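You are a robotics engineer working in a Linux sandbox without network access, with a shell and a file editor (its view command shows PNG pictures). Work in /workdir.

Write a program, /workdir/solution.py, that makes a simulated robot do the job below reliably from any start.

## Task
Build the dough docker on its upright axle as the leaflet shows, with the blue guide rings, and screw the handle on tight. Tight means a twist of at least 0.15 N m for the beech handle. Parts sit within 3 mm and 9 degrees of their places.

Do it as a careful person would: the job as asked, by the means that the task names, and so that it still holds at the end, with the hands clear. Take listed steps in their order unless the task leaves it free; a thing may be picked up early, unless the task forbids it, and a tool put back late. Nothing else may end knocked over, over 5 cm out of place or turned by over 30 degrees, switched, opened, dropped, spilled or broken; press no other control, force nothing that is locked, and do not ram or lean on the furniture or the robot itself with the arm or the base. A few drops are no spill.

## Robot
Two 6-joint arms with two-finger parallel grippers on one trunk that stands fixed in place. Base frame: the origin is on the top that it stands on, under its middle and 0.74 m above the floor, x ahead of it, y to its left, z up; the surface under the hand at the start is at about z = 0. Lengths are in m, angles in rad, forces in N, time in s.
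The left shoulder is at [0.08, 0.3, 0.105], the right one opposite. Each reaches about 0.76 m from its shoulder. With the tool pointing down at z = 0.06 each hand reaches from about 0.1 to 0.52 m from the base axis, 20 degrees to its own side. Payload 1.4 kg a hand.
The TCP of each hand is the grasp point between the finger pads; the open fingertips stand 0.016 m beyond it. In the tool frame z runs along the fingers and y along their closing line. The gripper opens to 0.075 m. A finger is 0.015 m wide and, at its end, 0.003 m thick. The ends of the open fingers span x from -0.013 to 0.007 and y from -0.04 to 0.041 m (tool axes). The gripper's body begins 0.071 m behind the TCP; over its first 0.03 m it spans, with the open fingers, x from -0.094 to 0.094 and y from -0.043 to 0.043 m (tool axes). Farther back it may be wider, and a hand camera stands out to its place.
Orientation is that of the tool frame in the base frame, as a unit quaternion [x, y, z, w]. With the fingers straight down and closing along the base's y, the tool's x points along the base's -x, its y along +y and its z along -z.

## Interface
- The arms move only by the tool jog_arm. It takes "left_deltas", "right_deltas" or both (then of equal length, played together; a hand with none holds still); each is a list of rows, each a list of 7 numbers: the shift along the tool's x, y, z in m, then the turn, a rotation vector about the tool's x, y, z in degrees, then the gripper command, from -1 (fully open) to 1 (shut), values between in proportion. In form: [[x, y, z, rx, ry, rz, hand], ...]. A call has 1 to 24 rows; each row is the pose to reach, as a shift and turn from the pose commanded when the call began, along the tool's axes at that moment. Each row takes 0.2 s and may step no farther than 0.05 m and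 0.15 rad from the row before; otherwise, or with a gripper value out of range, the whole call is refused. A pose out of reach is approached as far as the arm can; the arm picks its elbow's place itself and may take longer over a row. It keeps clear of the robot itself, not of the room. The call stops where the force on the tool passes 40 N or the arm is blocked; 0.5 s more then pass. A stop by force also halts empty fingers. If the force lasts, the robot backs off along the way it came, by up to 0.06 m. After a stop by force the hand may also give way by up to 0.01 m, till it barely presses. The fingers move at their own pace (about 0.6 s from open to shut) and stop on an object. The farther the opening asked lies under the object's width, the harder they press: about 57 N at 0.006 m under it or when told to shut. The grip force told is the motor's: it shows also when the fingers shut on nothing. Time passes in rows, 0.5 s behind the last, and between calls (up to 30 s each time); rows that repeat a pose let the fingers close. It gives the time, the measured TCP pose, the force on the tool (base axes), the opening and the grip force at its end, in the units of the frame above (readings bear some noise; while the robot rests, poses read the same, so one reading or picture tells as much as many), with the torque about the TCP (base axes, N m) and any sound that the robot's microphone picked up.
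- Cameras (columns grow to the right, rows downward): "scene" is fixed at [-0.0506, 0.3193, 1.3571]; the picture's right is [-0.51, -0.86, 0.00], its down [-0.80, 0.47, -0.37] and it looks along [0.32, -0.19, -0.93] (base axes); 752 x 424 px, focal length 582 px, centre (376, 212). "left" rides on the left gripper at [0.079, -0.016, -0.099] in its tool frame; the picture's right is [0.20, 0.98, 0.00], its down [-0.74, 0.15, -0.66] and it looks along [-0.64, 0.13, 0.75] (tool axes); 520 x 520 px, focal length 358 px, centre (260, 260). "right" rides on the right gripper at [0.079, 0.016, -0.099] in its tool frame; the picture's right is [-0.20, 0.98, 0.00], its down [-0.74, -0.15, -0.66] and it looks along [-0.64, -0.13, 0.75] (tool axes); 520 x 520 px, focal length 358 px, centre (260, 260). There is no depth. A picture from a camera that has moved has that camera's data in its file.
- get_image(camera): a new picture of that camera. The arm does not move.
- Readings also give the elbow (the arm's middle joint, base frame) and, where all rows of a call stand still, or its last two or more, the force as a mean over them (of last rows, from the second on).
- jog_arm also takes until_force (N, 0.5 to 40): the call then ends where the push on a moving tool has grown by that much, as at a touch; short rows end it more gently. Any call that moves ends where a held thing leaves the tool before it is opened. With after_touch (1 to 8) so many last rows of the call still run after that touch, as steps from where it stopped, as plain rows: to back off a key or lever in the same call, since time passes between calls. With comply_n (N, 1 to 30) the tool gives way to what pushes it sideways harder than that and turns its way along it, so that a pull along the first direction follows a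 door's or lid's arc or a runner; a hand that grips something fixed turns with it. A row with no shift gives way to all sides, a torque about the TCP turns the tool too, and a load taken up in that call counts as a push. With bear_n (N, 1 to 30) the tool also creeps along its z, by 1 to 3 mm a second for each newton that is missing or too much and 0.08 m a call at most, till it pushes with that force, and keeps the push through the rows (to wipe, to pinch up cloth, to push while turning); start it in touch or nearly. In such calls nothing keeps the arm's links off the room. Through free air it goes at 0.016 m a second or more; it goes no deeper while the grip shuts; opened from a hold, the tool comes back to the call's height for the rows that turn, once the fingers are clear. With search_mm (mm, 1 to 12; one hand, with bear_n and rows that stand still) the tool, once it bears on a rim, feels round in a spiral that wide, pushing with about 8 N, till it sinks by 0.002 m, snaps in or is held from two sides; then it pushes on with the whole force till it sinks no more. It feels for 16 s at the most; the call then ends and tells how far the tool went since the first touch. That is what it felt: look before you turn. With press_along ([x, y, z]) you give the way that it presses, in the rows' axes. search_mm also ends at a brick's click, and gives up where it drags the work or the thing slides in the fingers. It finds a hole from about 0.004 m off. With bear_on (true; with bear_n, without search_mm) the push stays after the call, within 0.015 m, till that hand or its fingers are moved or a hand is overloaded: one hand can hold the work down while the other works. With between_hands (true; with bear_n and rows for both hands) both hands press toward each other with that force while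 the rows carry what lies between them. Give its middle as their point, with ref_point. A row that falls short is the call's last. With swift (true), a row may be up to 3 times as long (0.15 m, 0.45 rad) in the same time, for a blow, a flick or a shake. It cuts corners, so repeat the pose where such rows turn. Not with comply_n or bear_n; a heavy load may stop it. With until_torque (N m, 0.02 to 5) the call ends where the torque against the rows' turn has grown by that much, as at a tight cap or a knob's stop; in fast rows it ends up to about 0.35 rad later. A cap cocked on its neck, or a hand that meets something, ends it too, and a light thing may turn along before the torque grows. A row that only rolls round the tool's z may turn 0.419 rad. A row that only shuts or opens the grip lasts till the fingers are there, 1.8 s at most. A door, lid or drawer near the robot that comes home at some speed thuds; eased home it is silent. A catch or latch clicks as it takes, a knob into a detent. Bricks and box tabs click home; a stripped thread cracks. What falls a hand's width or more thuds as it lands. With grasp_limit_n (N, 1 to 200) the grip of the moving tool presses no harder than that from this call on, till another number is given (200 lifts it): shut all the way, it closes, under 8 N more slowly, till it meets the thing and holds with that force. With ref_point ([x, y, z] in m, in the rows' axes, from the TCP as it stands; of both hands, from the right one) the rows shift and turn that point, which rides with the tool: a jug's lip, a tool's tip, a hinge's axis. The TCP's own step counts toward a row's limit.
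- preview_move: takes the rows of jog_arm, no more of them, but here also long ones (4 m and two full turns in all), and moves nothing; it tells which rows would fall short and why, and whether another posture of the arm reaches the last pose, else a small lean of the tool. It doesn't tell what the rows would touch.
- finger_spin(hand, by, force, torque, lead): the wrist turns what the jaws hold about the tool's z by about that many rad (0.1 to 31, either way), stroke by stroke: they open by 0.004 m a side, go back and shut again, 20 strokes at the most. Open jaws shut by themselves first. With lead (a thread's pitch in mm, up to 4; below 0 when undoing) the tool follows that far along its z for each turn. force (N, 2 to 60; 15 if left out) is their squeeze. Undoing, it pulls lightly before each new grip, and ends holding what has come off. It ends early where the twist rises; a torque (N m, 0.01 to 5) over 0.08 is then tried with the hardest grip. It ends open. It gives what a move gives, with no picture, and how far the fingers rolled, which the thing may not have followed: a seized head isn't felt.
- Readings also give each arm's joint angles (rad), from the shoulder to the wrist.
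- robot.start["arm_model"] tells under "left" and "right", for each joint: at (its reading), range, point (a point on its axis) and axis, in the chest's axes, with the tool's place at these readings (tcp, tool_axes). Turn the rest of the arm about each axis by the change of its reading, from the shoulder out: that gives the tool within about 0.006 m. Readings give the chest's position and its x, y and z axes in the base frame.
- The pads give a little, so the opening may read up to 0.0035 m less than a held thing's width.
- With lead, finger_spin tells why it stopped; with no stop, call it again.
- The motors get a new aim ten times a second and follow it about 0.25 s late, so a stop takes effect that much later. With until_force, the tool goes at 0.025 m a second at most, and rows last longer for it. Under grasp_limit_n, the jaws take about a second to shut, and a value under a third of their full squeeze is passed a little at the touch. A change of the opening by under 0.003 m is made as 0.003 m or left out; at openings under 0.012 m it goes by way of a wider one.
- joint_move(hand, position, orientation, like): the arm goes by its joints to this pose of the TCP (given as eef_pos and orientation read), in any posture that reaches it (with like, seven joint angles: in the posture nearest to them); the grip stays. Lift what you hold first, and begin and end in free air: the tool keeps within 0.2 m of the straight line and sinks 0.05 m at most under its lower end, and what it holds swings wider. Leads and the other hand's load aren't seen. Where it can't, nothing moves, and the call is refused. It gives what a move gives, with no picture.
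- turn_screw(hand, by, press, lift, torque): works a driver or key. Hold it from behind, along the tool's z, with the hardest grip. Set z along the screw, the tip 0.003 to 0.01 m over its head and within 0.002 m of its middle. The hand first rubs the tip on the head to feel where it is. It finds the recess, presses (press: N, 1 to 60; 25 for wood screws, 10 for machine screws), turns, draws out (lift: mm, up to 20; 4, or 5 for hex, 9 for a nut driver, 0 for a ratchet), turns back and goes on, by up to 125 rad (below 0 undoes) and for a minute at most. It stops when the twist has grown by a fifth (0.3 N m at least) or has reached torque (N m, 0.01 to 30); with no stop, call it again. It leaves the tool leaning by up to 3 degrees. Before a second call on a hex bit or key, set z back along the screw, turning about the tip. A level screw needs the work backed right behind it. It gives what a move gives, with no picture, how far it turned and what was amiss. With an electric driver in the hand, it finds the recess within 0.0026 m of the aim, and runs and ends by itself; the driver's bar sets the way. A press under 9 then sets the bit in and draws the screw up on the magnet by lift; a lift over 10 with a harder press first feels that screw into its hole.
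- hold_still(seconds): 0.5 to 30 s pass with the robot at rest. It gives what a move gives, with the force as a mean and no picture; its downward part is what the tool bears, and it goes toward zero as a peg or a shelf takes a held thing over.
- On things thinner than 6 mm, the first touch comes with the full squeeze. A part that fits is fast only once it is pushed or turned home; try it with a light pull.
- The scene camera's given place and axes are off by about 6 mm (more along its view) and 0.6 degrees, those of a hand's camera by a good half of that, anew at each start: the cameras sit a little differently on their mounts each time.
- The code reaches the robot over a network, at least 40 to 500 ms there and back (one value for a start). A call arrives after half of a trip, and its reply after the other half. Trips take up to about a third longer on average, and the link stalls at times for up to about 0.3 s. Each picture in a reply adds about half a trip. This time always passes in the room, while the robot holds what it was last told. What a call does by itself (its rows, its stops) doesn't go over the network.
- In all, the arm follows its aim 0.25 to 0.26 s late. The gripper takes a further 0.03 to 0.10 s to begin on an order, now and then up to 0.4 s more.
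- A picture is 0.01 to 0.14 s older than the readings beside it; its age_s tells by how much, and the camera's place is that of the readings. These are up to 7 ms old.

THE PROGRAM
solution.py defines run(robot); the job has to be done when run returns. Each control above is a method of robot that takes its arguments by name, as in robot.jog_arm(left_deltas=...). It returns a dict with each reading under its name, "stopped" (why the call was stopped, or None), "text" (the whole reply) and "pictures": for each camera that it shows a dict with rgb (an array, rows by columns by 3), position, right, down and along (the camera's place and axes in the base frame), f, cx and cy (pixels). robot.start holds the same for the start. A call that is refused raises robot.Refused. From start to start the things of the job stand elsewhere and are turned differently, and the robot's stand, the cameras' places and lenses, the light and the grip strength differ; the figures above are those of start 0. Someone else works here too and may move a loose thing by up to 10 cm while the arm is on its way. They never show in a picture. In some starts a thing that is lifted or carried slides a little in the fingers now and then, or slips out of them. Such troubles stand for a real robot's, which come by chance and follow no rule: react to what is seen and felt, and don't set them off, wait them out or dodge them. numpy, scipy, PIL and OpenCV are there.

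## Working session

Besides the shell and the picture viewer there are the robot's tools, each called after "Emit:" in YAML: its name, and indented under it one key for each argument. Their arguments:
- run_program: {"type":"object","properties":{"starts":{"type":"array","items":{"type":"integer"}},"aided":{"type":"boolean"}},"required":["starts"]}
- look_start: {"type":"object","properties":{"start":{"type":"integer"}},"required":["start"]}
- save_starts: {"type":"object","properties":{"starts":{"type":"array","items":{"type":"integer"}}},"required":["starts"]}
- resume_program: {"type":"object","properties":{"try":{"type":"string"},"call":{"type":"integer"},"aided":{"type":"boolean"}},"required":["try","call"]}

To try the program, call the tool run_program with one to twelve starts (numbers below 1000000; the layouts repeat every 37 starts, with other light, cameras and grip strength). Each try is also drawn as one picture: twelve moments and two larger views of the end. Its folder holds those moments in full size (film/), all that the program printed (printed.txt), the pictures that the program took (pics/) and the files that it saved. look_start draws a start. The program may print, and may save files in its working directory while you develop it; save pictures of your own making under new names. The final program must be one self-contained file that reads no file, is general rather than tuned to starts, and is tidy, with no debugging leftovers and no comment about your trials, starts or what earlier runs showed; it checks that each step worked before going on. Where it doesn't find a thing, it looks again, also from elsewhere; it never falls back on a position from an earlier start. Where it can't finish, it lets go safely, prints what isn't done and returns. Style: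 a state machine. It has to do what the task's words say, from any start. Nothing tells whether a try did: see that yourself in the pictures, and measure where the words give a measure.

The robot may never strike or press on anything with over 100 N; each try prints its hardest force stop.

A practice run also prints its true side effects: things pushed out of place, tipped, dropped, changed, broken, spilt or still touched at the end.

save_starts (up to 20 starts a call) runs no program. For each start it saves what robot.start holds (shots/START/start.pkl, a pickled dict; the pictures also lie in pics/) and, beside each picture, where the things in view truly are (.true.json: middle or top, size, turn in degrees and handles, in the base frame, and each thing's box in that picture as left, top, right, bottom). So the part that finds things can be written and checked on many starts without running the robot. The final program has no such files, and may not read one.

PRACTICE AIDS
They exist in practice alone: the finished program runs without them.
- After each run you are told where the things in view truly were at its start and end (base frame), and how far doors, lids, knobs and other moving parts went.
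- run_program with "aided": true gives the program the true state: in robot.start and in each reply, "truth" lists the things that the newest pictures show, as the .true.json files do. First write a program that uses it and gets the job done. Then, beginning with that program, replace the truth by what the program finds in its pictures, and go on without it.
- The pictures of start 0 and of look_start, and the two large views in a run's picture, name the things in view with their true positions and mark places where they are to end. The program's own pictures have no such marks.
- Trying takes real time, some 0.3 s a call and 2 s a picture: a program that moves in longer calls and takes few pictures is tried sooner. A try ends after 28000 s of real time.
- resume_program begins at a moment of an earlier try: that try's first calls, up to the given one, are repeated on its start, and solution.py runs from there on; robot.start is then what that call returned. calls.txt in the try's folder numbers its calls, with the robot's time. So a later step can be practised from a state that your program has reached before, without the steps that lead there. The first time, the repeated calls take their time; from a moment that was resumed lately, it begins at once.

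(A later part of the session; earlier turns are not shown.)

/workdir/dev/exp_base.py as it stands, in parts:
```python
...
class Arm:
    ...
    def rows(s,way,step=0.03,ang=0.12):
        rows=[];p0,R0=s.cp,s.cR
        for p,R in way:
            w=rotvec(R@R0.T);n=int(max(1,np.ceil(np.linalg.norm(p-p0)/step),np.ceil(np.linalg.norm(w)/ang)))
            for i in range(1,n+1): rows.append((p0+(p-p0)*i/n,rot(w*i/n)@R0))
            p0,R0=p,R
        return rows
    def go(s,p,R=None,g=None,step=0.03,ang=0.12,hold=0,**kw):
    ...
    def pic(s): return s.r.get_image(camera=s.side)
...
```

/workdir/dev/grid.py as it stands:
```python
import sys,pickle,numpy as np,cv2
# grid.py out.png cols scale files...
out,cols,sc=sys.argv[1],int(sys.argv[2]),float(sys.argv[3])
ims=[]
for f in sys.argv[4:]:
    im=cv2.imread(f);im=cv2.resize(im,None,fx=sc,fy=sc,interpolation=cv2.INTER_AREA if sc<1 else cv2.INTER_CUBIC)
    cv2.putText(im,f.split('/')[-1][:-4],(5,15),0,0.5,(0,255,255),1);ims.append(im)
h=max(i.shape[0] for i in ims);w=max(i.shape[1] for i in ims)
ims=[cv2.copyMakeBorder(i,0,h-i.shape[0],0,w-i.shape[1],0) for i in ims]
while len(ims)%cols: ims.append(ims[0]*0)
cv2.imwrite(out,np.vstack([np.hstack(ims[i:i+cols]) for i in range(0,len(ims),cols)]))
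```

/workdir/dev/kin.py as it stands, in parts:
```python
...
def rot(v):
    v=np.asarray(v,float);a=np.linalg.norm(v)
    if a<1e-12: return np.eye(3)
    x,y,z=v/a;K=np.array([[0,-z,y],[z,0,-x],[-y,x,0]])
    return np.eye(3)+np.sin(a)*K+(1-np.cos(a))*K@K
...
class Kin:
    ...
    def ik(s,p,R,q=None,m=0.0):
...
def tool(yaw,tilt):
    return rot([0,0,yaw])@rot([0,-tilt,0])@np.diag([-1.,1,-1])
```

Emit:
run_program:
  starts: [0]

```text
start 0: the program ran to its end; ended at 29 s after 23 calls; force stops 0; side effects: none; picture: runs/005_start0/film.png
truly, at the start (base frame, m): blue guide ring middle [0.329, 0.146, 0.006], turned -178.0 degrees; white studded wheel middle [0.357, -0.271, 0.007], turned 144.0 degrees; black spacer middle [0.458, -0.037, 0.006], turned 133.0 degrees; white studded wheel middle [0.176, 0.12, 0.007], turned 116.0 degrees; black spacer middle [0.087, 0.005, 0.006], turned 108.0 degrees; white studded wheel middle [0.247, 0.203, 0.007], turned 8.0 degrees; black spacer middle [0.554, -0.016, 0.006], turned 141.0 degrees; white studded wheel middle [0.242, -0.009, 0.007], turned -172.0 degrees; blue guide ring middle [0.31, -0.152, 0.006], turned -151.0 degrees; brass collar middle [0.464, 0.229, 0.005], turned -63.0 degrees; beech handle middle [0.427, 0.143, 0.015], turned 158.0 degrees; red guide ring middle [0.435, 0.32, 0.006], turned 90.0 degrees; yellow turmeric pot middle [0.425, -0.39, 0.021], turned 0.0 degrees; brown cumin pot middle [0.345, -0.385, 0.021], turned 0.0 degrees; white salt pot middle [0.505, -0.385, 0.021], turned 0.0 degrees; red guide ring middle [0.48, -0.18, 0.006], turned 90.0 degrees
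truly, at the end (base frame, m): blue guide ring middle [0.329, 0.146, 0.006], turned -178.0 degrees; white studded wheel middle [0.357, -0.271, 0.007], turned 144.0 degrees; black spacer middle [0.458, -0.037, 0.006], turned 133.0 degrees; white studded wheel middle [0.176, 0.12, 0.007], turned 116.0 degrees; black spacer middle [0.087, 0.005, 0.006], turned 108.0 degrees; white studded wheel middle [0.247, 0.203, 0.007], turned 8.0 degrees; black spacer middle [0.554, -0.016, 0.006], turned 141.0 degrees; white studded wheel middle [0.242, -0.009, 0.007], turned -172.0 degrees; blue guide ring middle [0.31, -0.152, 0.006], turned -151.0 degrees; brass collar middle [0.464, 0.229, 0.005], turned -63.0 degrees; beech handle middle [0.427, 0.143, 0.015], turned 158.0 degrees; docker axle middle [0.355, 0.03, 0.108], turned -90.0 degrees; red guide ring middle [0.435, 0.32, 0.006], turned 90.0 degrees; red guide ring middle [0.48, -0.18, 0.006], turned 90.0 degrees; black mustard pot middle [0.265, -0.38, 0.021], turned 0.0 degrees; dough docker leaflet middle [0.614, 0.243, 0.133], turned -94.0 degrees
left t=1.4 cmd [0.3  0.27 0.17] err mm [0.  2.5 0.7] deg [0.2 0.4 0.6] F [3.4, 1.1, 2.8] w 0.0749 []
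left t=3.4 cmd [0.24 0.1  0.13] err mm [-1.3  2.2  0.2] deg [-0.  -0.2  0. ] F [-0.9, 1.7, -2.1] w 0.0749 []
right t=4.9 cmd [ 0.3  -0.25  0.17] err mm [1.5 0.2 0.4] deg [-0.1  0.3 -0.4] F [4.7, 0.3, 3.8] w 0.0749 []
right t=7.3 cmd [ 0.2  -0.06  0.19] err mm [-0.3 -1.2  0.6] deg [-0.5  0.6 -0.6] F [1.8, 0.8, 2.7] w 0.0749 []
left t=9.3 cmd [0.24 0.1  0.13] err mm [-0.1 -2.5 -0.2] deg [-0.2  0.1 -0.5] F [0.3, -0.3, -0.3] w 0.0749 []
left t=11.6 cmd [0.24 0.1  0.13] err mm [ 0.3 -1.9 -0.4] deg [-0.1  0.1 -0.1] F [1.0, -2.6, 1.2] w 0.0 []
left t=13.8 cmd [0.24 0.1  0.13] err mm [ 0.3 -1.8 -0.4] deg [-0.1  0.1 -0.2] F [0.3, -0.8, 1.3] w 0.0221 []
left t=18.4 cmd [0.24 0.1  0.13] err mm [ 2.8 -1.  -0.2] deg [ 0.1 -0.3  0.8] F [1.6, -2.5, 1.5] w 0.0749 []
left t=22.0 cmd [0.24 0.1  0.13] err mm [-1.2 -1.7  0.1] deg [ 0.   0.4 -0.3] F [3.1, -3.6, 3.0] w 0.0749 []
left t=24.5 cmd [0.24 0.1  0.13] err mm [ 1.8 -1.6 -0.8] deg [ 0.2 -0.1 -0.5] F [3.2, -2.5, 1.1] w 0.0749 []
right t=25.9 cmd [ 0.2  -0.02  0.12] err mm [ 0.4 -1.8  2.9] deg [ 0.1 -0.2  0.3] F [-1.5, -2.1, -1.0] w 0.0749 []
left t=28.5 cmd [0.24 0.1  0.13] err mm [-2.3  1.7 -0.1] deg [0.1 0.4 0.4] F [-1.5, 1.7, -1.9] w 0.0749 []
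```

```bash
cd /workdir; python3 dev/grid.py dev/a.png 3 1 $(ls runs/005_start0/pics/*t.png | grep -v 000_)
```

```text
(no output)
```

View /workdir/dev/a.png

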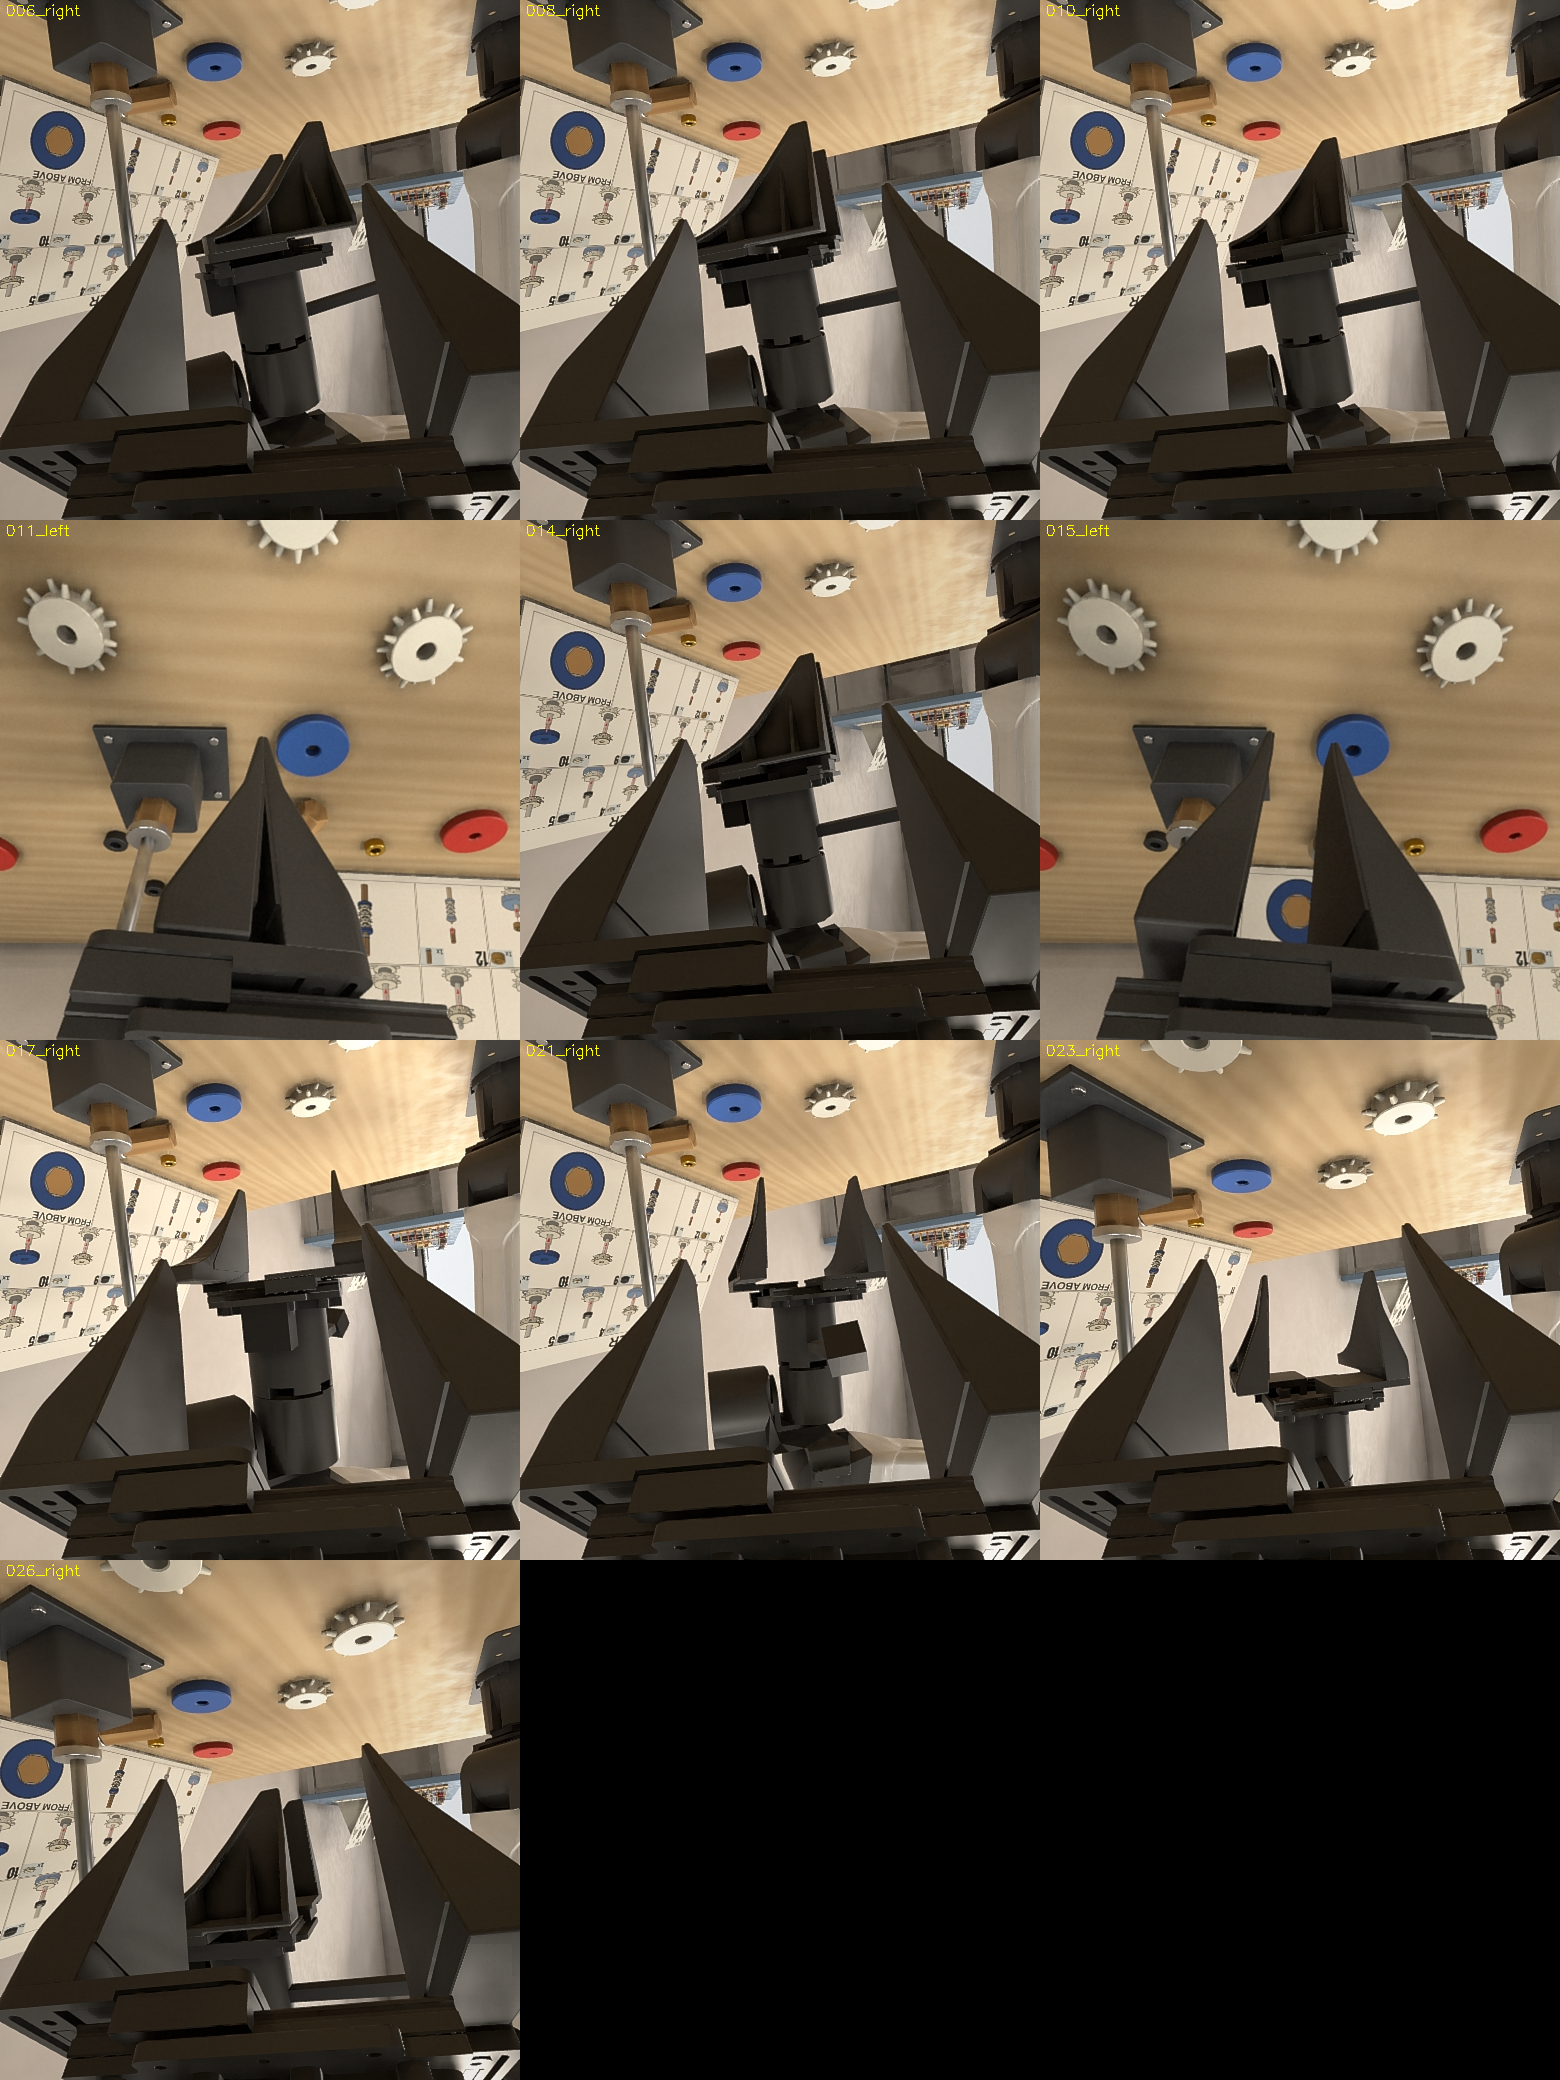

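```bash
cd /workdir; cat > dev/e3.py <<'E'
def main(r):
    a=Arm(r,'left');D=np.radians;rng=np.random.default_rng(1)
    base=np.array([0.06,0.3,0]);ax=np.array([0.355,0.03,0])
    def clear(p,R):
        pts=np.array([[0,0,0.016],[0,0,-0.07],[0.1,0,-0.11],[0,0,-0.15],[0,0,-0.22]])@R.T+p
        rad=np.array([0.05,0.075,0.035,0.06,0.06])
        d=np.linalg.norm(pts[:,:2]-ax[:2],axis=1)
        if ((d<rad+0.035)&(pts[:,2]<0.235+np.array([0,.04,.02,.03,.03]))).any(): return False
        if (pts[:,2]<np.array([0.06,0.09,0.08,0.1,0.1])).any() or (pts[:,0]>0.47).any(): return False
        if (np.linalg.norm(pts[:,:2]-base[:2],axis=1)<0.13).any(): return False
        return a.k.ik(p,R)[1]>0.05
    n=0
    while n<70:
        p=np.array([rng.uniform(0.15,0.45),rng.uniform(-0.05,0.33),rng.uniform(0.08,0.29)])
        yaw=np.arctan2(p[1]-0.3,p[0]-0.06)+rng.uniform(-0.7,0.7)
        R=tool(yaw,D(rng.uniform(-10,45)))@rot([0,0,rng.uniform(-0.5,0.5)])
        cam=p+R@[0.079,-0.016,-0.099];al=R@[-0.64,0.13,0.75]
        seen=0
        for t in r.start['truth']:
            v=np.array(t['centre'])-cam;v=R.T@v/np.linalg.norm(v)
            if v@[-0.64,0.13,0.75]>0.8 and v@[-0.74,0.15,-0.66]<-0.05 and 'pot' not in t['name']: seen+=1
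        if seen<5 or not all(clear(*x) for x in a.rows([(p,R)],0.02,0.1)): continue
        a.go(p,R);a.pic();n+=1
E
cat dev/kin.py dev/exp_base.py dev/e3.py > solution.py
```

```text
(no output)
```

Emit:
run_program:
  starts: [0,37,74]
  aided: true

```text
start 0: the program ran to its end; ended at 145 s after 140 calls; force stops 0; side effects: none; picture: runs/006_start0/film.png
truly, at the start (base frame, m): blue guide ring middle [0.329, 0.146, 0.006], turned -178.0 degrees; white studded wheel middle [0.357, -0.271, 0.007], turned 144.0 degrees; black spacer middle [0.458, -0.037, 0.006], turned 133.0 degrees; white studded wheel middle [0.176, 0.12, 0.007], turned 116.0 degrees; black spacer middle [0.087, 0.005, 0.006], turned 108.0 degrees; white studded wheel middle [0.247, 0.203, 0.007], turned 8.0 degrees; black spacer middle [0.554, -0.016, 0.006], turned 141.0 degrees; white studded wheel middle [0.242, -0.009, 0.007], turned -172.0 degrees; blue guide ring middle [0.31, -0.152, 0.006], turned -151.0 degrees; brass collar middle [0.464, 0.229, 0.005], turned -63.0 degrees; beech handle middle [0.427, 0.143, 0.015], turned 158.0 degrees; red guide ring middle [0.435, 0.32, 0.006], turned 90.0 degrees; yellow turmeric pot middle [0.425, -0.39, 0.021], turned 0.0 degrees; brown cumin pot middle [0.345, -0.385, 0.021], turned 0.0 degrees; white salt pot middle [0.505, -0.385, 0.021], turned 0.0 degrees; red guide ring middle [0.48, -0.18, 0.006], turned 90.0 degrees
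truly, at the end (base frame, m): blue guide ring middle [0.329, 0.146, 0.006], turned -178.0 degrees; white studded wheel middle [0.357, -0.271, 0.007], turned 144.0 degrees; black spacer middle [0.458, -0.037, 0.006], turned 133.0 degrees; white studded wheel middle [0.176, 0.12, 0.007], turned 116.0 degrees; black spacer middle [0.087, 0.005, 0.006], turned 108.0 degrees; black spacer middle [0.554, -0.016, 0.006], turned 141.0 degrees; white studded wheel middle [0.242, -0.009, 0.007], turned -172.0 degrees; blue guide ring middle [0.31, -0.152, 0.006], turned -151.0 degrees; brass collar middle [0.464, 0.229, 0.005], turned -63.0 degrees; beech handle middle [0.427, 0.143, 0.015], turned 158.0 degrees; yellow turmeric pot middle [0.425, -0.39, 0.021], turned 0.0 degrees; brown cumin pot middle [0.345, -0.385, 0.021], turned 0.0 degrees; docker axle middle [0.355, 0.03, 0.108], turned -90.0 degrees; white salt pot middle [0.505, -0.385, 0.021], turned 0.0 degrees; red guide ring middle [0.48, -0.18, 0.006], turned 90.0 degrees; black mustard pot middle [0.265, -0.38, 0.021], turned 0.0 degrees
 deg [-0.3  0.1 -0.4] F [0.3, 0.0, 1.7] w 0.0749 []
left t=102.2 cmd [0.3248 0.1875 0.186 ] err mm [-2.4  0.8 -0.9] deg [ 0.3 -0.2  0.3] F [-3.3, -0.2, -3.8] w 0.0749 []
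left t=104.1 cmd [0.3836 0.2856 0.2769] err mm [-1.2  0.2 -1. ] deg [ 0.3 -0.2  0.4] F [-2.3, -1.2, -3.3] w 0.0749 []
left t=105.8 cmd [0.3159 0.3231 0.2021] err mm [ 0.9 -1.8 -0. ] deg [-0.3 -0.1 -0.6] F [3.5, 0.2, 3.7] w 0.0749 []
left t=107.6 cmd [0.3067 0.1877 0.1434] err mm [-0.1  1.4  2.9] deg [-0.4 -0.4  0. ] F [1.8, 0.4, 3.5] w 0.0749 []
left t=110.0 cmd [0.3184 0.1411 0.2213] err mm [-1.1  0.2  0.7] deg [-0.1 -0.2 -0.2] F [-0.2, 1.2, -0.7] w 0.0749 []
left t=112.3 cmd [0.2397 0.0338 0.2456] err mm [ 0.6 -0.8 -2.9] deg [0.2 0.7 0.5] F [2.2, -3.0, 2.9] w 0.0749 []
left t=114.0 cmd [0.2777 0.1201 0.232 ] err mm [-1.1 -0.3  1. ] deg [-0.3 -0.5  0.1] F [-0.5, 0.4, -0.2] w 0.0749 []
left t=116.5 cmd [0.3313 0.3261 0.1856] err mm [-1.5  0.5  2.4] deg [ 0.2 -0.4  0.3] F [-0.4, -1.2, 1.9] w 0.0749 []
left t=118.3 cmd [0.3281 0.2086 0.1755] err mm [-1.2  1.  -0. ] deg [-0.3 -0.   0.1] F [-4.7, 0.3, -4.3] w 0.0749 []
left t=119.8 cmd [0.2857 0.1865 0.2245] err mm [ 1.1  0.5 -4.2] deg [ 0.6  0.4 -0.3] F [2.2, -1.1, -0.6] w 0.0749 []
left t=121.9 cmd [0.2248 0.1059 0.2591] err mm [-1.   0.1 -1.8] deg [-0.4  0.4  0.3] F [0.3, -0.8, 0.4] w 0.0749 []
left t=124.2 cmd [0.2944 0.1262 0.1503] err mm [-1.7 -1.   1.6] deg [-0.5 -0.1 -0.5] F [-3.1, 1.3, -2.7] w 0.0749 []
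left t=125.6 cmd [0.2692 0.1125 0.2108] err mm [-0.7 -0.3 -0.5] deg [ 0.   0.5 -0.2] F [4.2, -1.3, 3.3] w 0.0749 []
left t=128.1 cmd [0.2961 0.1138 0.2368] err mm [-1.9 -1.7 -0.5] deg [-0.3  0.2 -0.8] F [-4.5, 2.9, -6.1] w 0.0749 []
left t=131.0 cmd [0.3717 0.2726 0.1467] err mm [-0.3 -0.4  3.2] deg [ 0.4 -0.4  0.4] F [-0.3, -1.3, 2.7] w 0.0749 []
left t=133.3 cmd [0.2679 0.1642 0.282 ] err mm [ 0.3  2.4 -1.2] deg [ 0.4 -0.4  0.5] F [-2.0, 1.1, -4.5] w 0.0749 []
left t=135.1 cmd [0.3334 0.1696 0.1975] err mm [-1.   1.   3.2] deg [-0.4 -0.7 -0.3] F [-0.5, 2.3, 2.0] w 0.0749 []
left t=137.8 cmd [ 0.1942 -0.0254  0.1161] err mm [-0.   0.9  0.7] deg [ 0.1  0.3 -0. ] F [0.5, 1.7, 1.1] w 0.0749 []
left t=139.7 cmd [0.1564 0.0227 0.2287] err mm [-0.6 -0.8 -3.4] deg [ 0.5 -0.3 -0.3] F [-0.6, 2.8, -5.0] w 0.0749 []
left t=142.4 cmd [0.3622 0.1491 0.1742] err mm [-2.6  0.4 -1.2] deg [ 0.2 -0.   0.3] F [-4.8, 1.2, -3.4] w 0.0749 []
left t=144.3 cmd [0.3076 0.1637 0.1609] err mm [ 2.2 -2.2  0. ] deg [-0.4 -0.2 -0.3] F [2.2, -1.6, 2.5] w 0.0749 []

start 37: the program ran to its end; ended at 146 s after 140 calls; force stops 0; side effects: none; picture: runs/006_start37/film.png
truly, at the start (base frame, m): blue guide ring middle [0.329, 0.146, 0.006], turned -178.0 degrees; white studded wheel middle [0.357, -0.271, 0.007], turned 144.0 degrees; black spacer middle [0.458, -0.037, 0.006], turned 133.0 degrees; white studded wheel middle [0.176, 0.12, 0.007], turned 116.0 degrees; black spacer middle [0.087, 0.005, 0.006], turned 108.0 degrees; white studded wheel middle [0.247, 0.203, 0.007], turned 8.0 degrees; black spacer middle [0.554, -0.016, 0.006], turned 141.0 degrees; white studded wheel middle [0.242, -0.009, 0.007], turned -172.0 degrees; blue guide ring middle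 [0.31, -0.152, 0.006], turned -151.0 degrees; brass collar middle [0.464, 0.229, 0.005], turned -63.0 degrees; beech handle middle [0.427, 0.143, 0.015], turned 158.0 degrees; red guide ring middle [0.435, 0.32, 0.006], turned 90.0 degrees; yellow turmeric pot middle [0.425, -0.39, 0.021], turned 0.0 degrees; brown cumin pot middle [0.345, -0.385, 0.021], turned 0.0 degrees; white salt pot middle [0.505, -0.385, 0.021], turned 0.0 degrees; red guide ring middle [0.48, -0.18, 0.006], turned 90.0 degrees
truly, at the end (base frame, m): blue guide ring middle [0.329, 0.146, 0.006], turned -178.0 degrees; white studded wheel middle [0.357, -0.271, 0.007], turned 144.0 degrees; black spacer middle [0.458, -0.037, 0.006], turned 133.0 degrees; white studded wheel middle [0.176, 0.12, 0.007], turned 116.0 degrees; black spacer middle [0.087, 0.005, 0.006], turned 108.0 degrees; white studded wheel middle [0.247, 0.203, 0.007], turned 8.0 degrees; black spacer middle [0.554, -0.016, 0.006], turned 141.0 degrees; white studded wheel middle [0.242, -0.009, 0.007], turned -172.0 degrees; blue guide ring middle [0.31, -0.152, 0.006], turned -151.0 degrees; brass collar middle [0.464, 0.229, 0.005], turned -63.0 degrees; beech handle middle [0.427, 0.143, 0.015], turned 158.0 degrees; yellow turmeric pot middle [0.425, -0.39, 0.021], turned 0.0 degrees; brown cumin pot middle [0.345, -0.385, 0.021], turned 0.0 degrees; white salt pot middle [0.505, -0.385, 0.021], turned 0.0 degrees; docker axle middle [0.355, 0.03, 0.108], turned -90.0 degrees; red guide ring middle [0.48, -0.18, 0.006], turned 90.0 degrees
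0.1794] err mm [ 0.2 -0.9  1.3] deg [-0.4 -0.  -0.2] F [2.3, -3.9, 3.7] w 0.075 []
left t=103.1 cmd [0.3248 0.1875 0.186 ] err mm [-0.1  0.2 -1.3] deg [ 0.1 -0.1  0.2] F [-3.4, -0.3, -4.3] w 0.075 []
left t=105.0 cmd [0.3836 0.2856 0.2769] err mm [-0.5  0.3 -1.3] deg [0.4 0.1 0.2] F [-4.8, -2.8, -6.4] w 0.075 []
left t=106.6 cmd [0.3159 0.3231 0.2021] err mm [ 3.1 -2.2 -0.3] deg [-0.4  0.2 -0.6] F [3.7, -0.1, 3.8] w 0.075 []
left t=108.5 cmd [0.3067 0.1877 0.1434] err mm [-0.2 -0.5  2.9] deg [-0.5 -0.2  0.1] F [0.7, 1.2, 0.9] w 0.075 []
left t=111.0 cmd [0.3184 0.1411 0.2213] err mm [-0.4  1.3 -1. ] deg [-0.1 -0.4 -0.2] F [-6.1, 2.9, -6.6] w 0.075 []
left t=113.2 cmd [0.2397 0.0338 0.2456] err mm [-1.3 -0.  -4.1] deg [0.6 0.9 0.5] F [-1.2, 2.8, -4.9] w 0.075 []
left t=114.9 cmd [0.2777 0.1201 0.232 ] err mm [-0.4 -1.   0.9] deg [-0.3 -0.7  0.1] F [-1.8, 0.4, -1.4] w 0.075 []
left t=117.4 cmd [0.3313 0.3261 0.1856] err mm [-1.5 -0.3  3. ] deg [ 0.3 -0.2  0.3] F [-0.3, -1.5, 1.7] w 0.075 []
left t=119.2 cmd [0.3281 0.2086 0.1755] err mm [-0.4 -0.8  1.3] deg [-0.5 -0.2  0. ] F [-2.8, 0.8, -2.0] w 0.075 []
left t=120.6 cmd [0.2857 0.1865 0.2245] err mm [ 0.8  0.4 -3.6] deg [ 0.5  0.2 -0.3] F [1.8, -1.5, 0.2] w 0.075 []
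left t=122.7 cmd [0.2248 0.1059 0.2591] err mm [-1.6  0.2  0.1] deg [-0.4  0.3  0.3] F [-1.7, 3.0, -5.6] w 0.075 []
left t=125.0 cmd [0.2944 0.1262 0.1503] err mm [-0.7 -0.8  3.3] deg [-0.7 -0.1 -0.5] F [-1.7, 0.8, -0.4] w 0.075 []
left t=126.5 cmd [0.2692 0.1125 0.2108] err mm [1.4 0.1 1.5] deg [0.  0.4 0.1] F [2.9, -2.7, 4.4] w 0.075 []
left t=129.1 cmd [0.2961 0.1138 0.2368] err mm [-2.4 -0.8 -0.5] deg [-0.3 -0.2 -0.8] F [-2.5, 2.0, -3.8] w 0.075 []
left t=132.2 cmd [0.3717 0.2726 0.1467] err mm [0.2 1.5 2.4] deg [ 0.1 -0.6  0.4] F [-0.3, -1.9, 0.9] w 0.075 []
left t=134.6 cmd [0.2679 0.1642 0.282 ] err mm [ 0.5  1.7 -2.5] deg [ 0.4 -0.4  0.3] F [-2.4, 2.3, -6.2] w 0.075 []
left t=136.6 cmd [0.3334 0.1696 0.1975] err mm [-1.2 -1.   3.8] deg [-0.4 -0.2  0.1] F [0.4, 0.2, 4.0] w 0.075 []
left t=139.2 cmd [ 0.1942 -0.0254  0.1161] err mm [-0.5  2.5  0.4] deg [ 0.2  0.5 -0. ] F [0.5, 2.5, 0.3] w 0.075 []
left t=141.1 cmd [0.1564 0.0227 0.2287] err mm [ 0.3 -0.7 -4.1] deg [ 0.7 -0.1 -0.3] F [-0.8, -1.7, -1.2] w 0.075 []
left t=143.9 cmd [0.3622 0.1491 0.1742] err mm [-0.6 -0.  -1.1] deg [ 0.3 -0.3  0.2] F [-3.4, 0.3, -3.5] w 0.075 []
left t=145.7 cmd [0.3076 0.1637 0.1609] err mm [ 1.4 -2.1 -0.4] deg [-0.2 -0.2 -0.3] F [5.3, -2.3, 2.2] w 0.075 []

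start 74: the program ran to its end; ended at 148 s after 140 calls; force stops 0; side effects: none; picture: runs/006_start74/film.png
truly, at the start (base frame, m): blue guide ring middle [0.329, 0.146, 0.006], turned -178.0 degrees; white studded wheel middle [0.357, -0.271, 0.007], turned 144.0 degrees; black spacer middle [0.087, 0.005, 0.006], turned 108.0 degrees; white studded wheel middle [0.247, 0.203, 0.007], turned 8.0 degrees; blue guide ring middle [0.31, -0.152, 0.006], turned -151.0 degrees; brass collar middle [0.464, 0.229, 0.005], turned -63.0 degrees; beech handle middle [0.427, 0.143, 0.015], turned 158.0 degrees; red guide ring middle [0.435, 0.32, 0.006], turned 90.0 degrees; yellow turmeric pot middle [0.425, -0.39, 0.021], turned 0.0 degrees; brown cumin pot middle [0.345, -0.385, 0.021], turned 0.0 degrees; white salt pot middle [0.505, -0.385, 0.021], turned 0.0 degrees; red guide ring middle [0.48, -0.18, 0.006], turned 90.0 degrees; black mustard pot middle [0.265, -0.38, 0.021], turned 0.0 degrees; beige coriander pot middle [0.37, -0.46, 0.021], turned 0.0 degrees; green fennel pot middle [0.455, -0.46, 0.021], turned 0.0 degrees; dough docker leaflet middle [0.614, 0.243, 0.133], turned -94.0 degrees
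truly, at the end (base frame, m): blue guide ring middle [0.329, 0.146, 0.006], turned -178.0 degrees; white studded wheel middle [0.357, -0.271, 0.007], turned 144.0 degrees; black spacer middle [0.458, -0.037, 0.006], turned 133.0 degrees; white studded wheel middle [0.176, 0.12, 0.007], turned 116.0 degrees; black spacer middle [0.087, 0.005, 0.006], turned 108.0 degrees; white studded wheel middle [0.247, 0.203, 0.007], turned 8.0 degrees; black spacer middle [0.554, -0.016, 0.006], turned 141.0 degrees; white studded wheel middle [0.242, -0.009, 0.007], turned -172.0 degrees; blue guide ring middle [0.31, -0.152, 0.006], turned -151.0 degrees; brass collar middle [0.464, 0.229, 0.005], turned -63.0 degrees; beech handle middle [0.427, 0.143, 0.015], turned 158.0 degrees; yellow turmeric pot middle [0.425, -0.39, 0.021], turned 0.0 degrees; brown cumin pot middle [0.345, -0.385, 0.021], turned 0.0 degrees; white salt pot middle [0.505, -0.385, 0.021], turned 0.0 degrees; red guide ring middle [0.48, -0.18, 0.006], turned 90.0 degrees; black mustard pot middle [0.265, -0.38, 0.021], turned 0.0 degrees
.3412 0.2618 0.1705] err mm [-3.2 -2.4 -1.2] deg [-0.1 -0.  -0.3] F [-3.4, -1.2, -4.4] w 0.075 []
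left t=102.5 cmd [0.3019 0.1887 0.145 ] err mm [ 0.3 -0.9  1.7] deg [0.  0.3 0.1] F [4.1, 0.6, 3.0] w 0.075 []
left t=104.6 cmd [0.2573 0.3011 0.1776] err mm [-1.7 -3.6 -3.3] deg [-0.4  0.2 -0.3] F [-2.6, -2.6, -4.9] w 0.075 []
left t=106.6 cmd [0.2989 0.2935 0.1109] err mm [0.3 0.2 2.6] deg [ 0.5 -0.1  0. ] F [2.9, 0.1, 2.8] w 0.075 []
left t=108.9 cmd [0.3362 0.2121 0.196 ] err mm [-0.7  1.4 -0.8] deg [-0.2 -0.2 -0.3] F [-3.6, 1.2, -4.8] w 0.075 []
left t=111.1 cmd [0.3198 0.2361 0.1987] err mm [-1.1 -1.8 -0.8] deg [-0.1 -0.2 -0.7] F [-0.7, -1.6, -1.4] w 0.075 []
left t=113.5 cmd [0.3337 0.2348 0.1972] err mm [ 0.3 -0.5 -0.2] deg [0.5 0.4 0.4] F [1.6, -0.6, 2.8] w 0.075 []
left t=115.6 cmd [0.3066 0.3037 0.1105] err mm [ 0.9 -0.4  1.6] deg [ 0.4  0.3 -0.1] F [3.9, 0.4, 3.6] w 0.075 []
left t=117.9 cmd [0.3074 0.3013 0.2402] err mm [-0.2  1.1 -2.7] deg [-0.2 -0.1  0.1] F [-2.0, 1.5, -5.5] w 0.075 []
left t=120.2 cmd [0.3067 0.1706 0.1654] err mm [0.3 0.4 2.8] deg [ 0.2 -0.3  0.7] F [-1.3, -0.6, 1.8] w 0.075 []
left t=123.3 cmd [0.2664 0.0613 0.1815] err mm [ 0.2 -0.  -1.3] deg [-0.1  0.3 -0.1] F [-2.1, 4.4, -3.5] w 0.075 []
left t=125.6 cmd [0.1877 0.0903 0.23  ] err mm [ 0.1 -2.  -4. ] deg [0.1 0.3 0.3] F [2.4, -0.1, -2.1] w 0.075 []
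left t=127.3 cmd [0.1768 0.0104 0.2647] err mm [-1.8  1.1  0.5] deg [-0.1  0.1 -0. ] F [0.3, 4.9, -6.2] w 0.075 []
left t=129.2 cmd [0.2142 0.0824 0.1868] err mm [-0.1 -1.1  1.6] deg [ 0.2 -0.   0.2] F [1.3, -4.1, 4.1] w 0.075 []
left t=131.2 cmd [0.2376 0.1181 0.1722] err mm [-1.7 -1.  -1.3] deg [-0.2  0.4 -0.5] F [-2.2, 3.2, -3.8] w 0.075 []
left t=133.7 cmd [0.3173 0.1468 0.153 ] err mm [-0.  -0.2  2.4] deg [ 0.  -0.5  0.3] F [1.4, -1.0, 2.1] w 0.075 []
left t=135.6 cmd [0.2647 0.1018 0.1859] err mm [-1.1  0.5 -0.8] deg [-0.2  0.  -0.1] F [-3.3, 4.5, -5.4] w 0.075 []
left t=137.8 cmd [0.3253 0.2625 0.178 ] err mm [-0.6  0.5 -1.2] deg [0.3 0.1 0.1] F [-2.5, -0.2, -2.1] w 0.075 []
left t=139.8 cmd [0.2853 0.3004 0.1548] err mm [ 0.9 -1.6  0.5] deg [-0.3 -0.  -0.1] F [3.6, -2.6, 1.5] w 0.075 []
left t=142.1 cmd [0.3174 0.259  0.1136] err mm [0.7 2.  0.3] deg [0.5 0.3 0.2] F [4.0, -0.2, 2.6] w 0.075 []
left t=144.8 cmd [0.3818 0.2504 0.2502] err mm [-1.6  0.5 -0.7] deg [-0.6 -0.2  0.3] F [-6.0, 1.0, -5.7] w 0.075 []
left t=147.4 cmd [0.2578 0.3176 0.1623] err mm [-0.4 -1.6 -1. ] deg [-0.6  0.1 -0. ] F [2.6, -0.2, 2.7] w 0.075 []
```

```bash
ls /workdir/runs
```

```text
002_start1
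004_start0
005_start0
006_start0
006_start37
006_start74
```

```bash
cd /workdir; cat > dev/util.py <<'E'
import sys,pickle,numpy as np,cv2,glob,json
sys.path.insert(0,'/workdir/dev')
from kin import *
np.set_printoptions(precision=4,suppress=True,linewidth=200)
def load(run):
    L=pickle.load(open(f'/workdir/runs/{run}/log.pkl','rb'));out=[];last=L[0][2]
    for n,k,o in L:
        if 'left_eef_pos' in o: last=o
        for c,p in o.get('pictures',{}).items():
            out.append(dict(cam=c,pic=p,read=last,truth=o.get('truth')))
    return L,out
def camR(p): return Rot.from_matrix(np.array([p['right'],p['down'],p['along']]).T).as_matrix()
def proj(X,c,R,p):
    v=(np.asarray(X)-c)@R
    return v[...,:2]/v[...,2:]*p['f']+[p['cx'],p['cy']]
E
cat > dev/t2.py <<'E'
from util import *
best={}
for run in ['006_start0','006_start37','006_start74']:
    L,V=load(run)
    for v in V:
        if v['cam']!='left': continue
        for t in v['truth']:
            if 'box' in t:
                b=t['box']
                if min(b)<3 or b[2]>517 or b[3]>(230 if 'axle' not in t['name'] else 400): continue
                best.setdefault((t['name'],run),[]).append(((b[2]-b[0])*(b[3]-b[1]),v,b))
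rows=[]
for run in ['006_start0','006_start37','006_start74']:
    ims=[]
    for n in ['blue guide ring','white studded wheel','black spacer','brass collar','beech handle']:
        a,v,b=max(best[n,run],key=lambda x:x[0]);c=((b[0]+b[2])/2,(b[1]+b[3])/2);s=int(max(b[2]-b[0],b[3]-b[1])*1.25)
        im=cv2.getRectSubPix(v['pic']['rgb'],(s,s),c);ims.append(cv2.resize(im,(320,320),interpolation=cv2.INTER_CUBIC)[::-1,::-1,::-1])
    rows.append(np.hstack(ims))
cv2.imwrite('/workdir/dev/a.png',np.vstack(rows))
E
cd dev; python3 t2.py
```

```text
Traceback (most recent call last):
  File "/workdir/dev/t2.py", line 16, in <module>
    a,v,b=max(best[n,run],key=lambda x:x[0]);c=((b[0]+b[2])/2,(b[1]+b[3])/2);s=int(max(b[2]-b[0],b[3]-b[1])*1.25)
              ~~~~^^^^^^^
KeyError: ('blue guide ring', '006_start0')
```

View /workdir/dev/a.png

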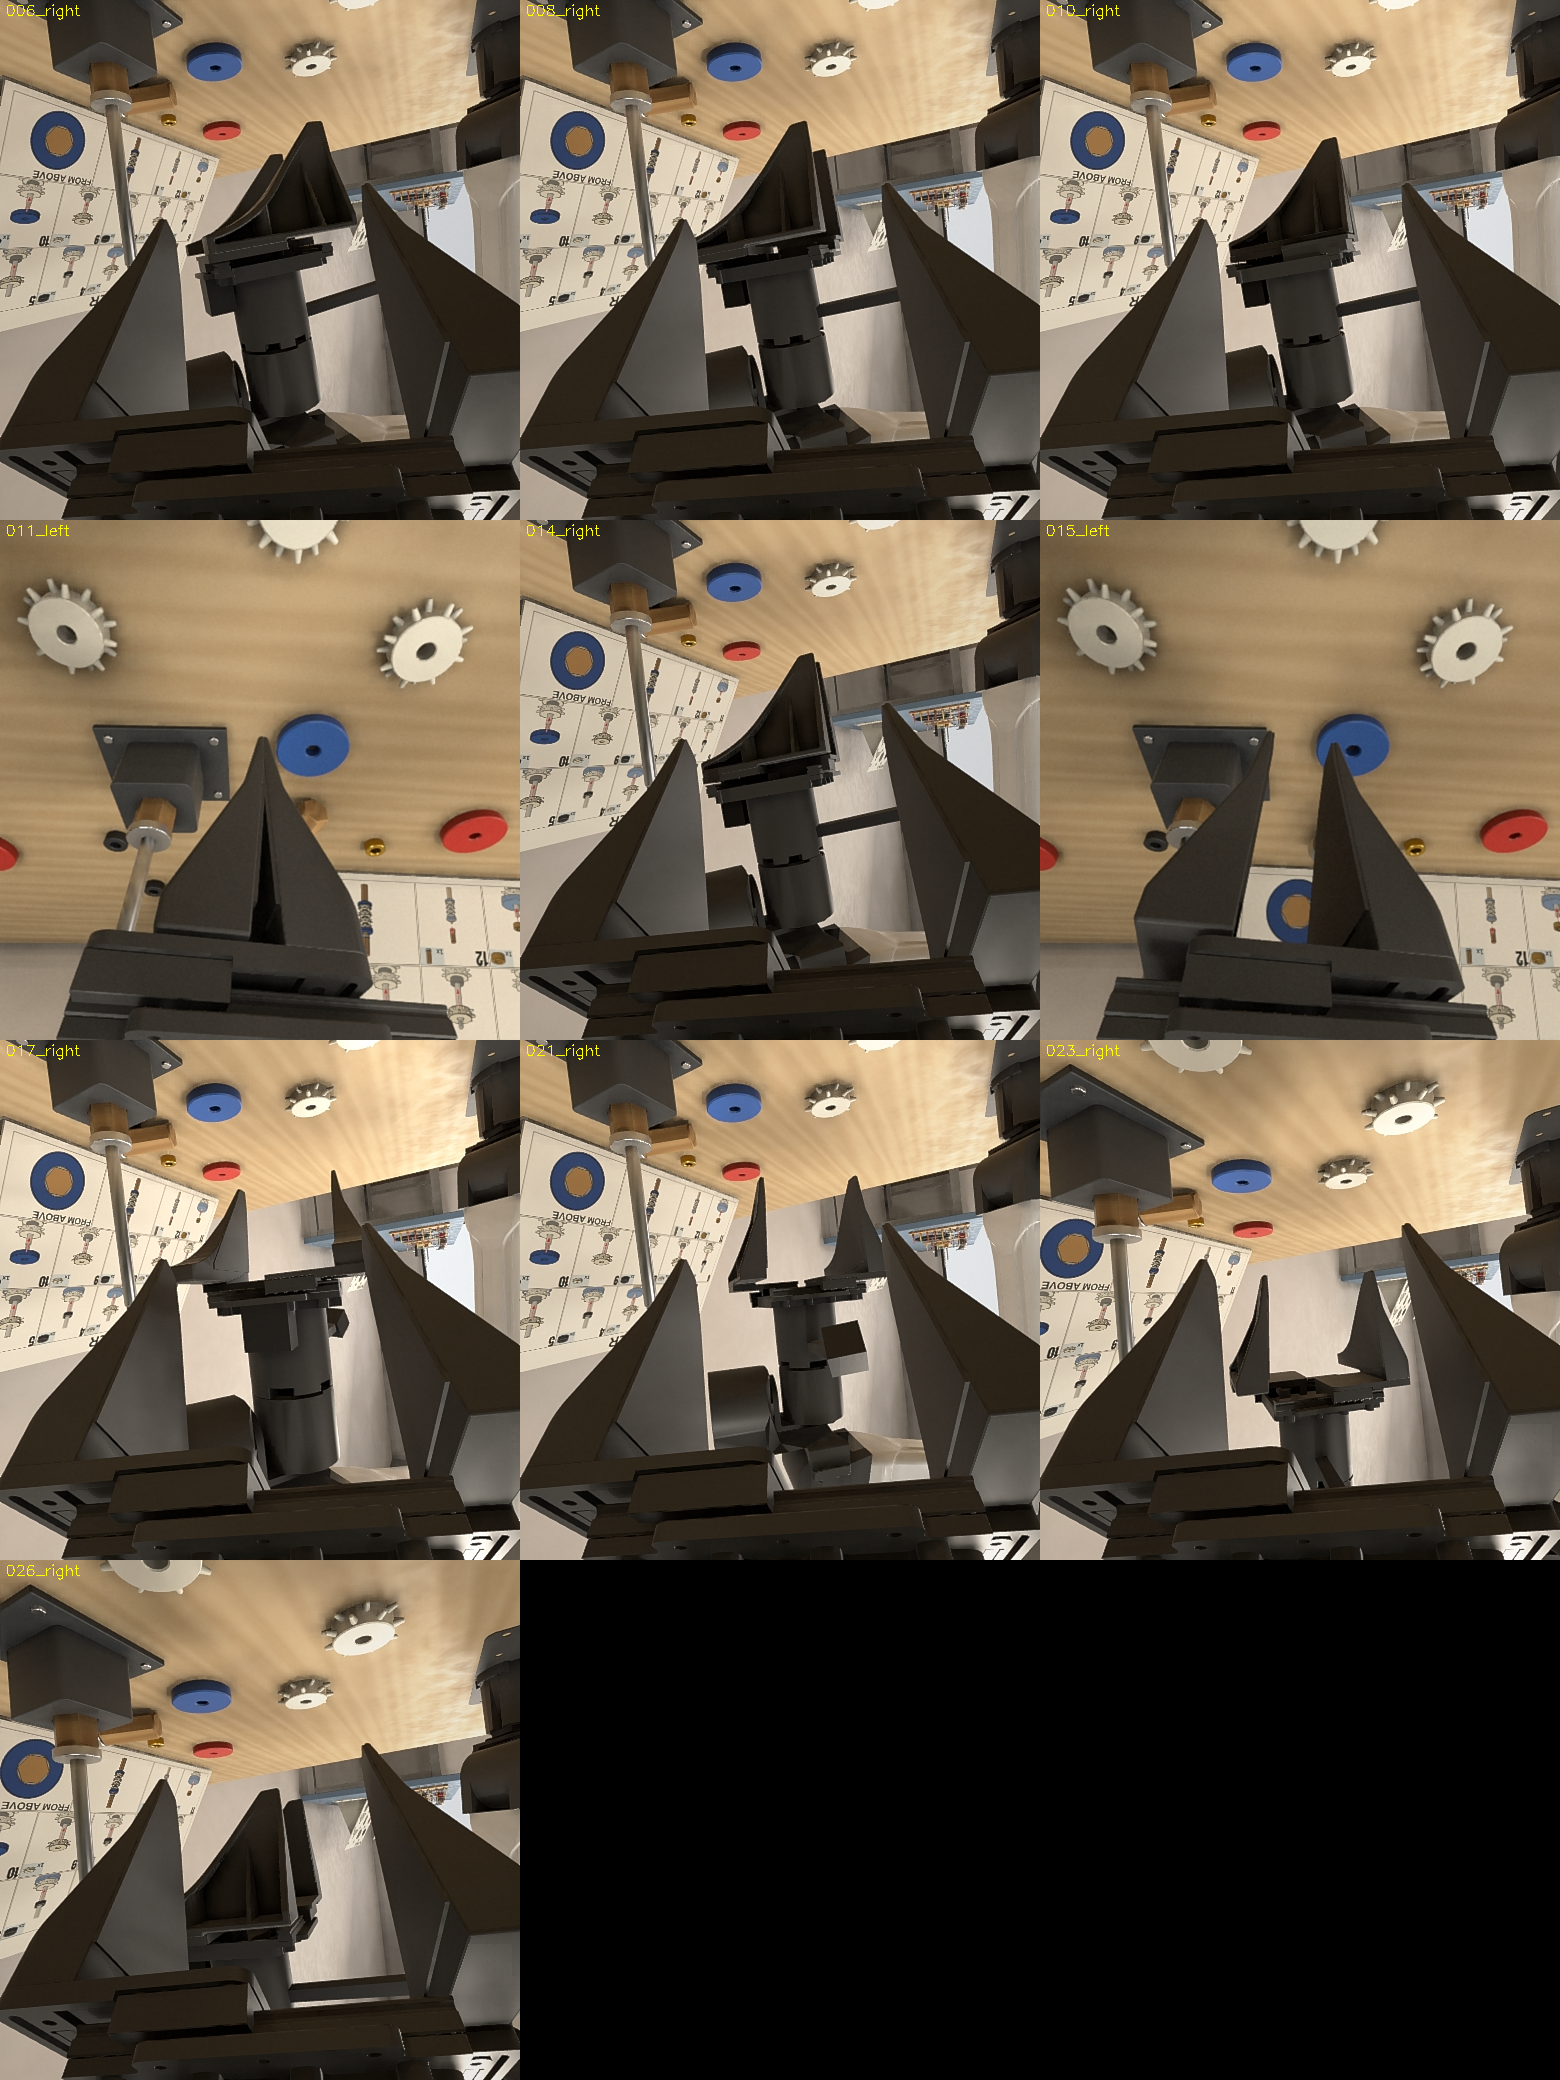

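```bash
cd /workdir; rm -f dev/a.png; ls runs/006_start0/pics | sed -n 5,12p; cd dev; python3 -c "
from util import *
L,V=load('006_start0');v=V[10];print(v['truth'][:2]);print({k:x for k,x in v['pic'].items() if k!='rgb'})"
```

```text
000_scene.json
000_scene.png
002_left.json
002_left.png
004_left.json
004_left.png
007_left.json
007_left.png
[{'name': 'blue guide ring', 'centre': [0.329, 0.146, 0.006], 'size': [0.056, 0.056, 0.011], 'yaw': -178.0, 'tilt': 0, 'foot_top_z': [0.0, 0.011]}, {'name': 'white studded wheel', 'centre': [0.357, -0.271, 0.007], 'size': [0.054, 0.054, 0.014], 'yaw': 144.0, 'tilt': 0, 'foot_top_z': [0.0, 0.014]}]
{'position': array([0.2561, 0.2842, 0.2614]), 'right': array([0.8705, 0.4917, 0.0213]), 'down': array([ 0.1895, -0.3749,  0.9075]), 'along': array([ 0.4542, -0.7859, -0.4195]), 'f': 357.8, 'cx': 260.0, 'cy': 260.0, 'age_s': 0.116}
```

```bash
cd /workdir/dev; cat > t2.py <<'E'
from util import *
best={}
for run in ['006_start0','006_start37','006_start74']:
    L,V=load(run)
    for v in V:
        if v['cam']!='left': continue
        p=v['pic'];R=camR(p)
        for t in v['truth']:
            z=(t['centre']-p['position'])@R[:,2]
            if z<0.05: continue
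            u=proj(t['centre'],p['position'],R,p);r=max(t['size'])*p['f']/z*0.6+22
            if r<u[0]<520-r and r<u[1]<230: best.setdefault((t['name'],run),[]).append((r,v,u))
rows=[]
for run in ['006_start0','006_start37','006_start74']:
    ims=[]
    for n in ['blue guide ring','white studded wheel','black spacer','brass collar','beech handle']:
        r,v,c=max(best[n,run],key=lambda x:x[0]);s=int(2*r)
        im=cv2.getRectSubPix(v['pic']['rgb'],(s,s),tuple(c));ims.append(cv2.resize(im,(300,300),interpolation=cv2.INTER_CUBIC)[::-1,::-1,::-1])
    rows.append(np.hstack(ims))
cv2.imwrite('/workdir/dev/a.png',np.vstack(rows))
E
python3 t2.py
```

```text
(no output)
```

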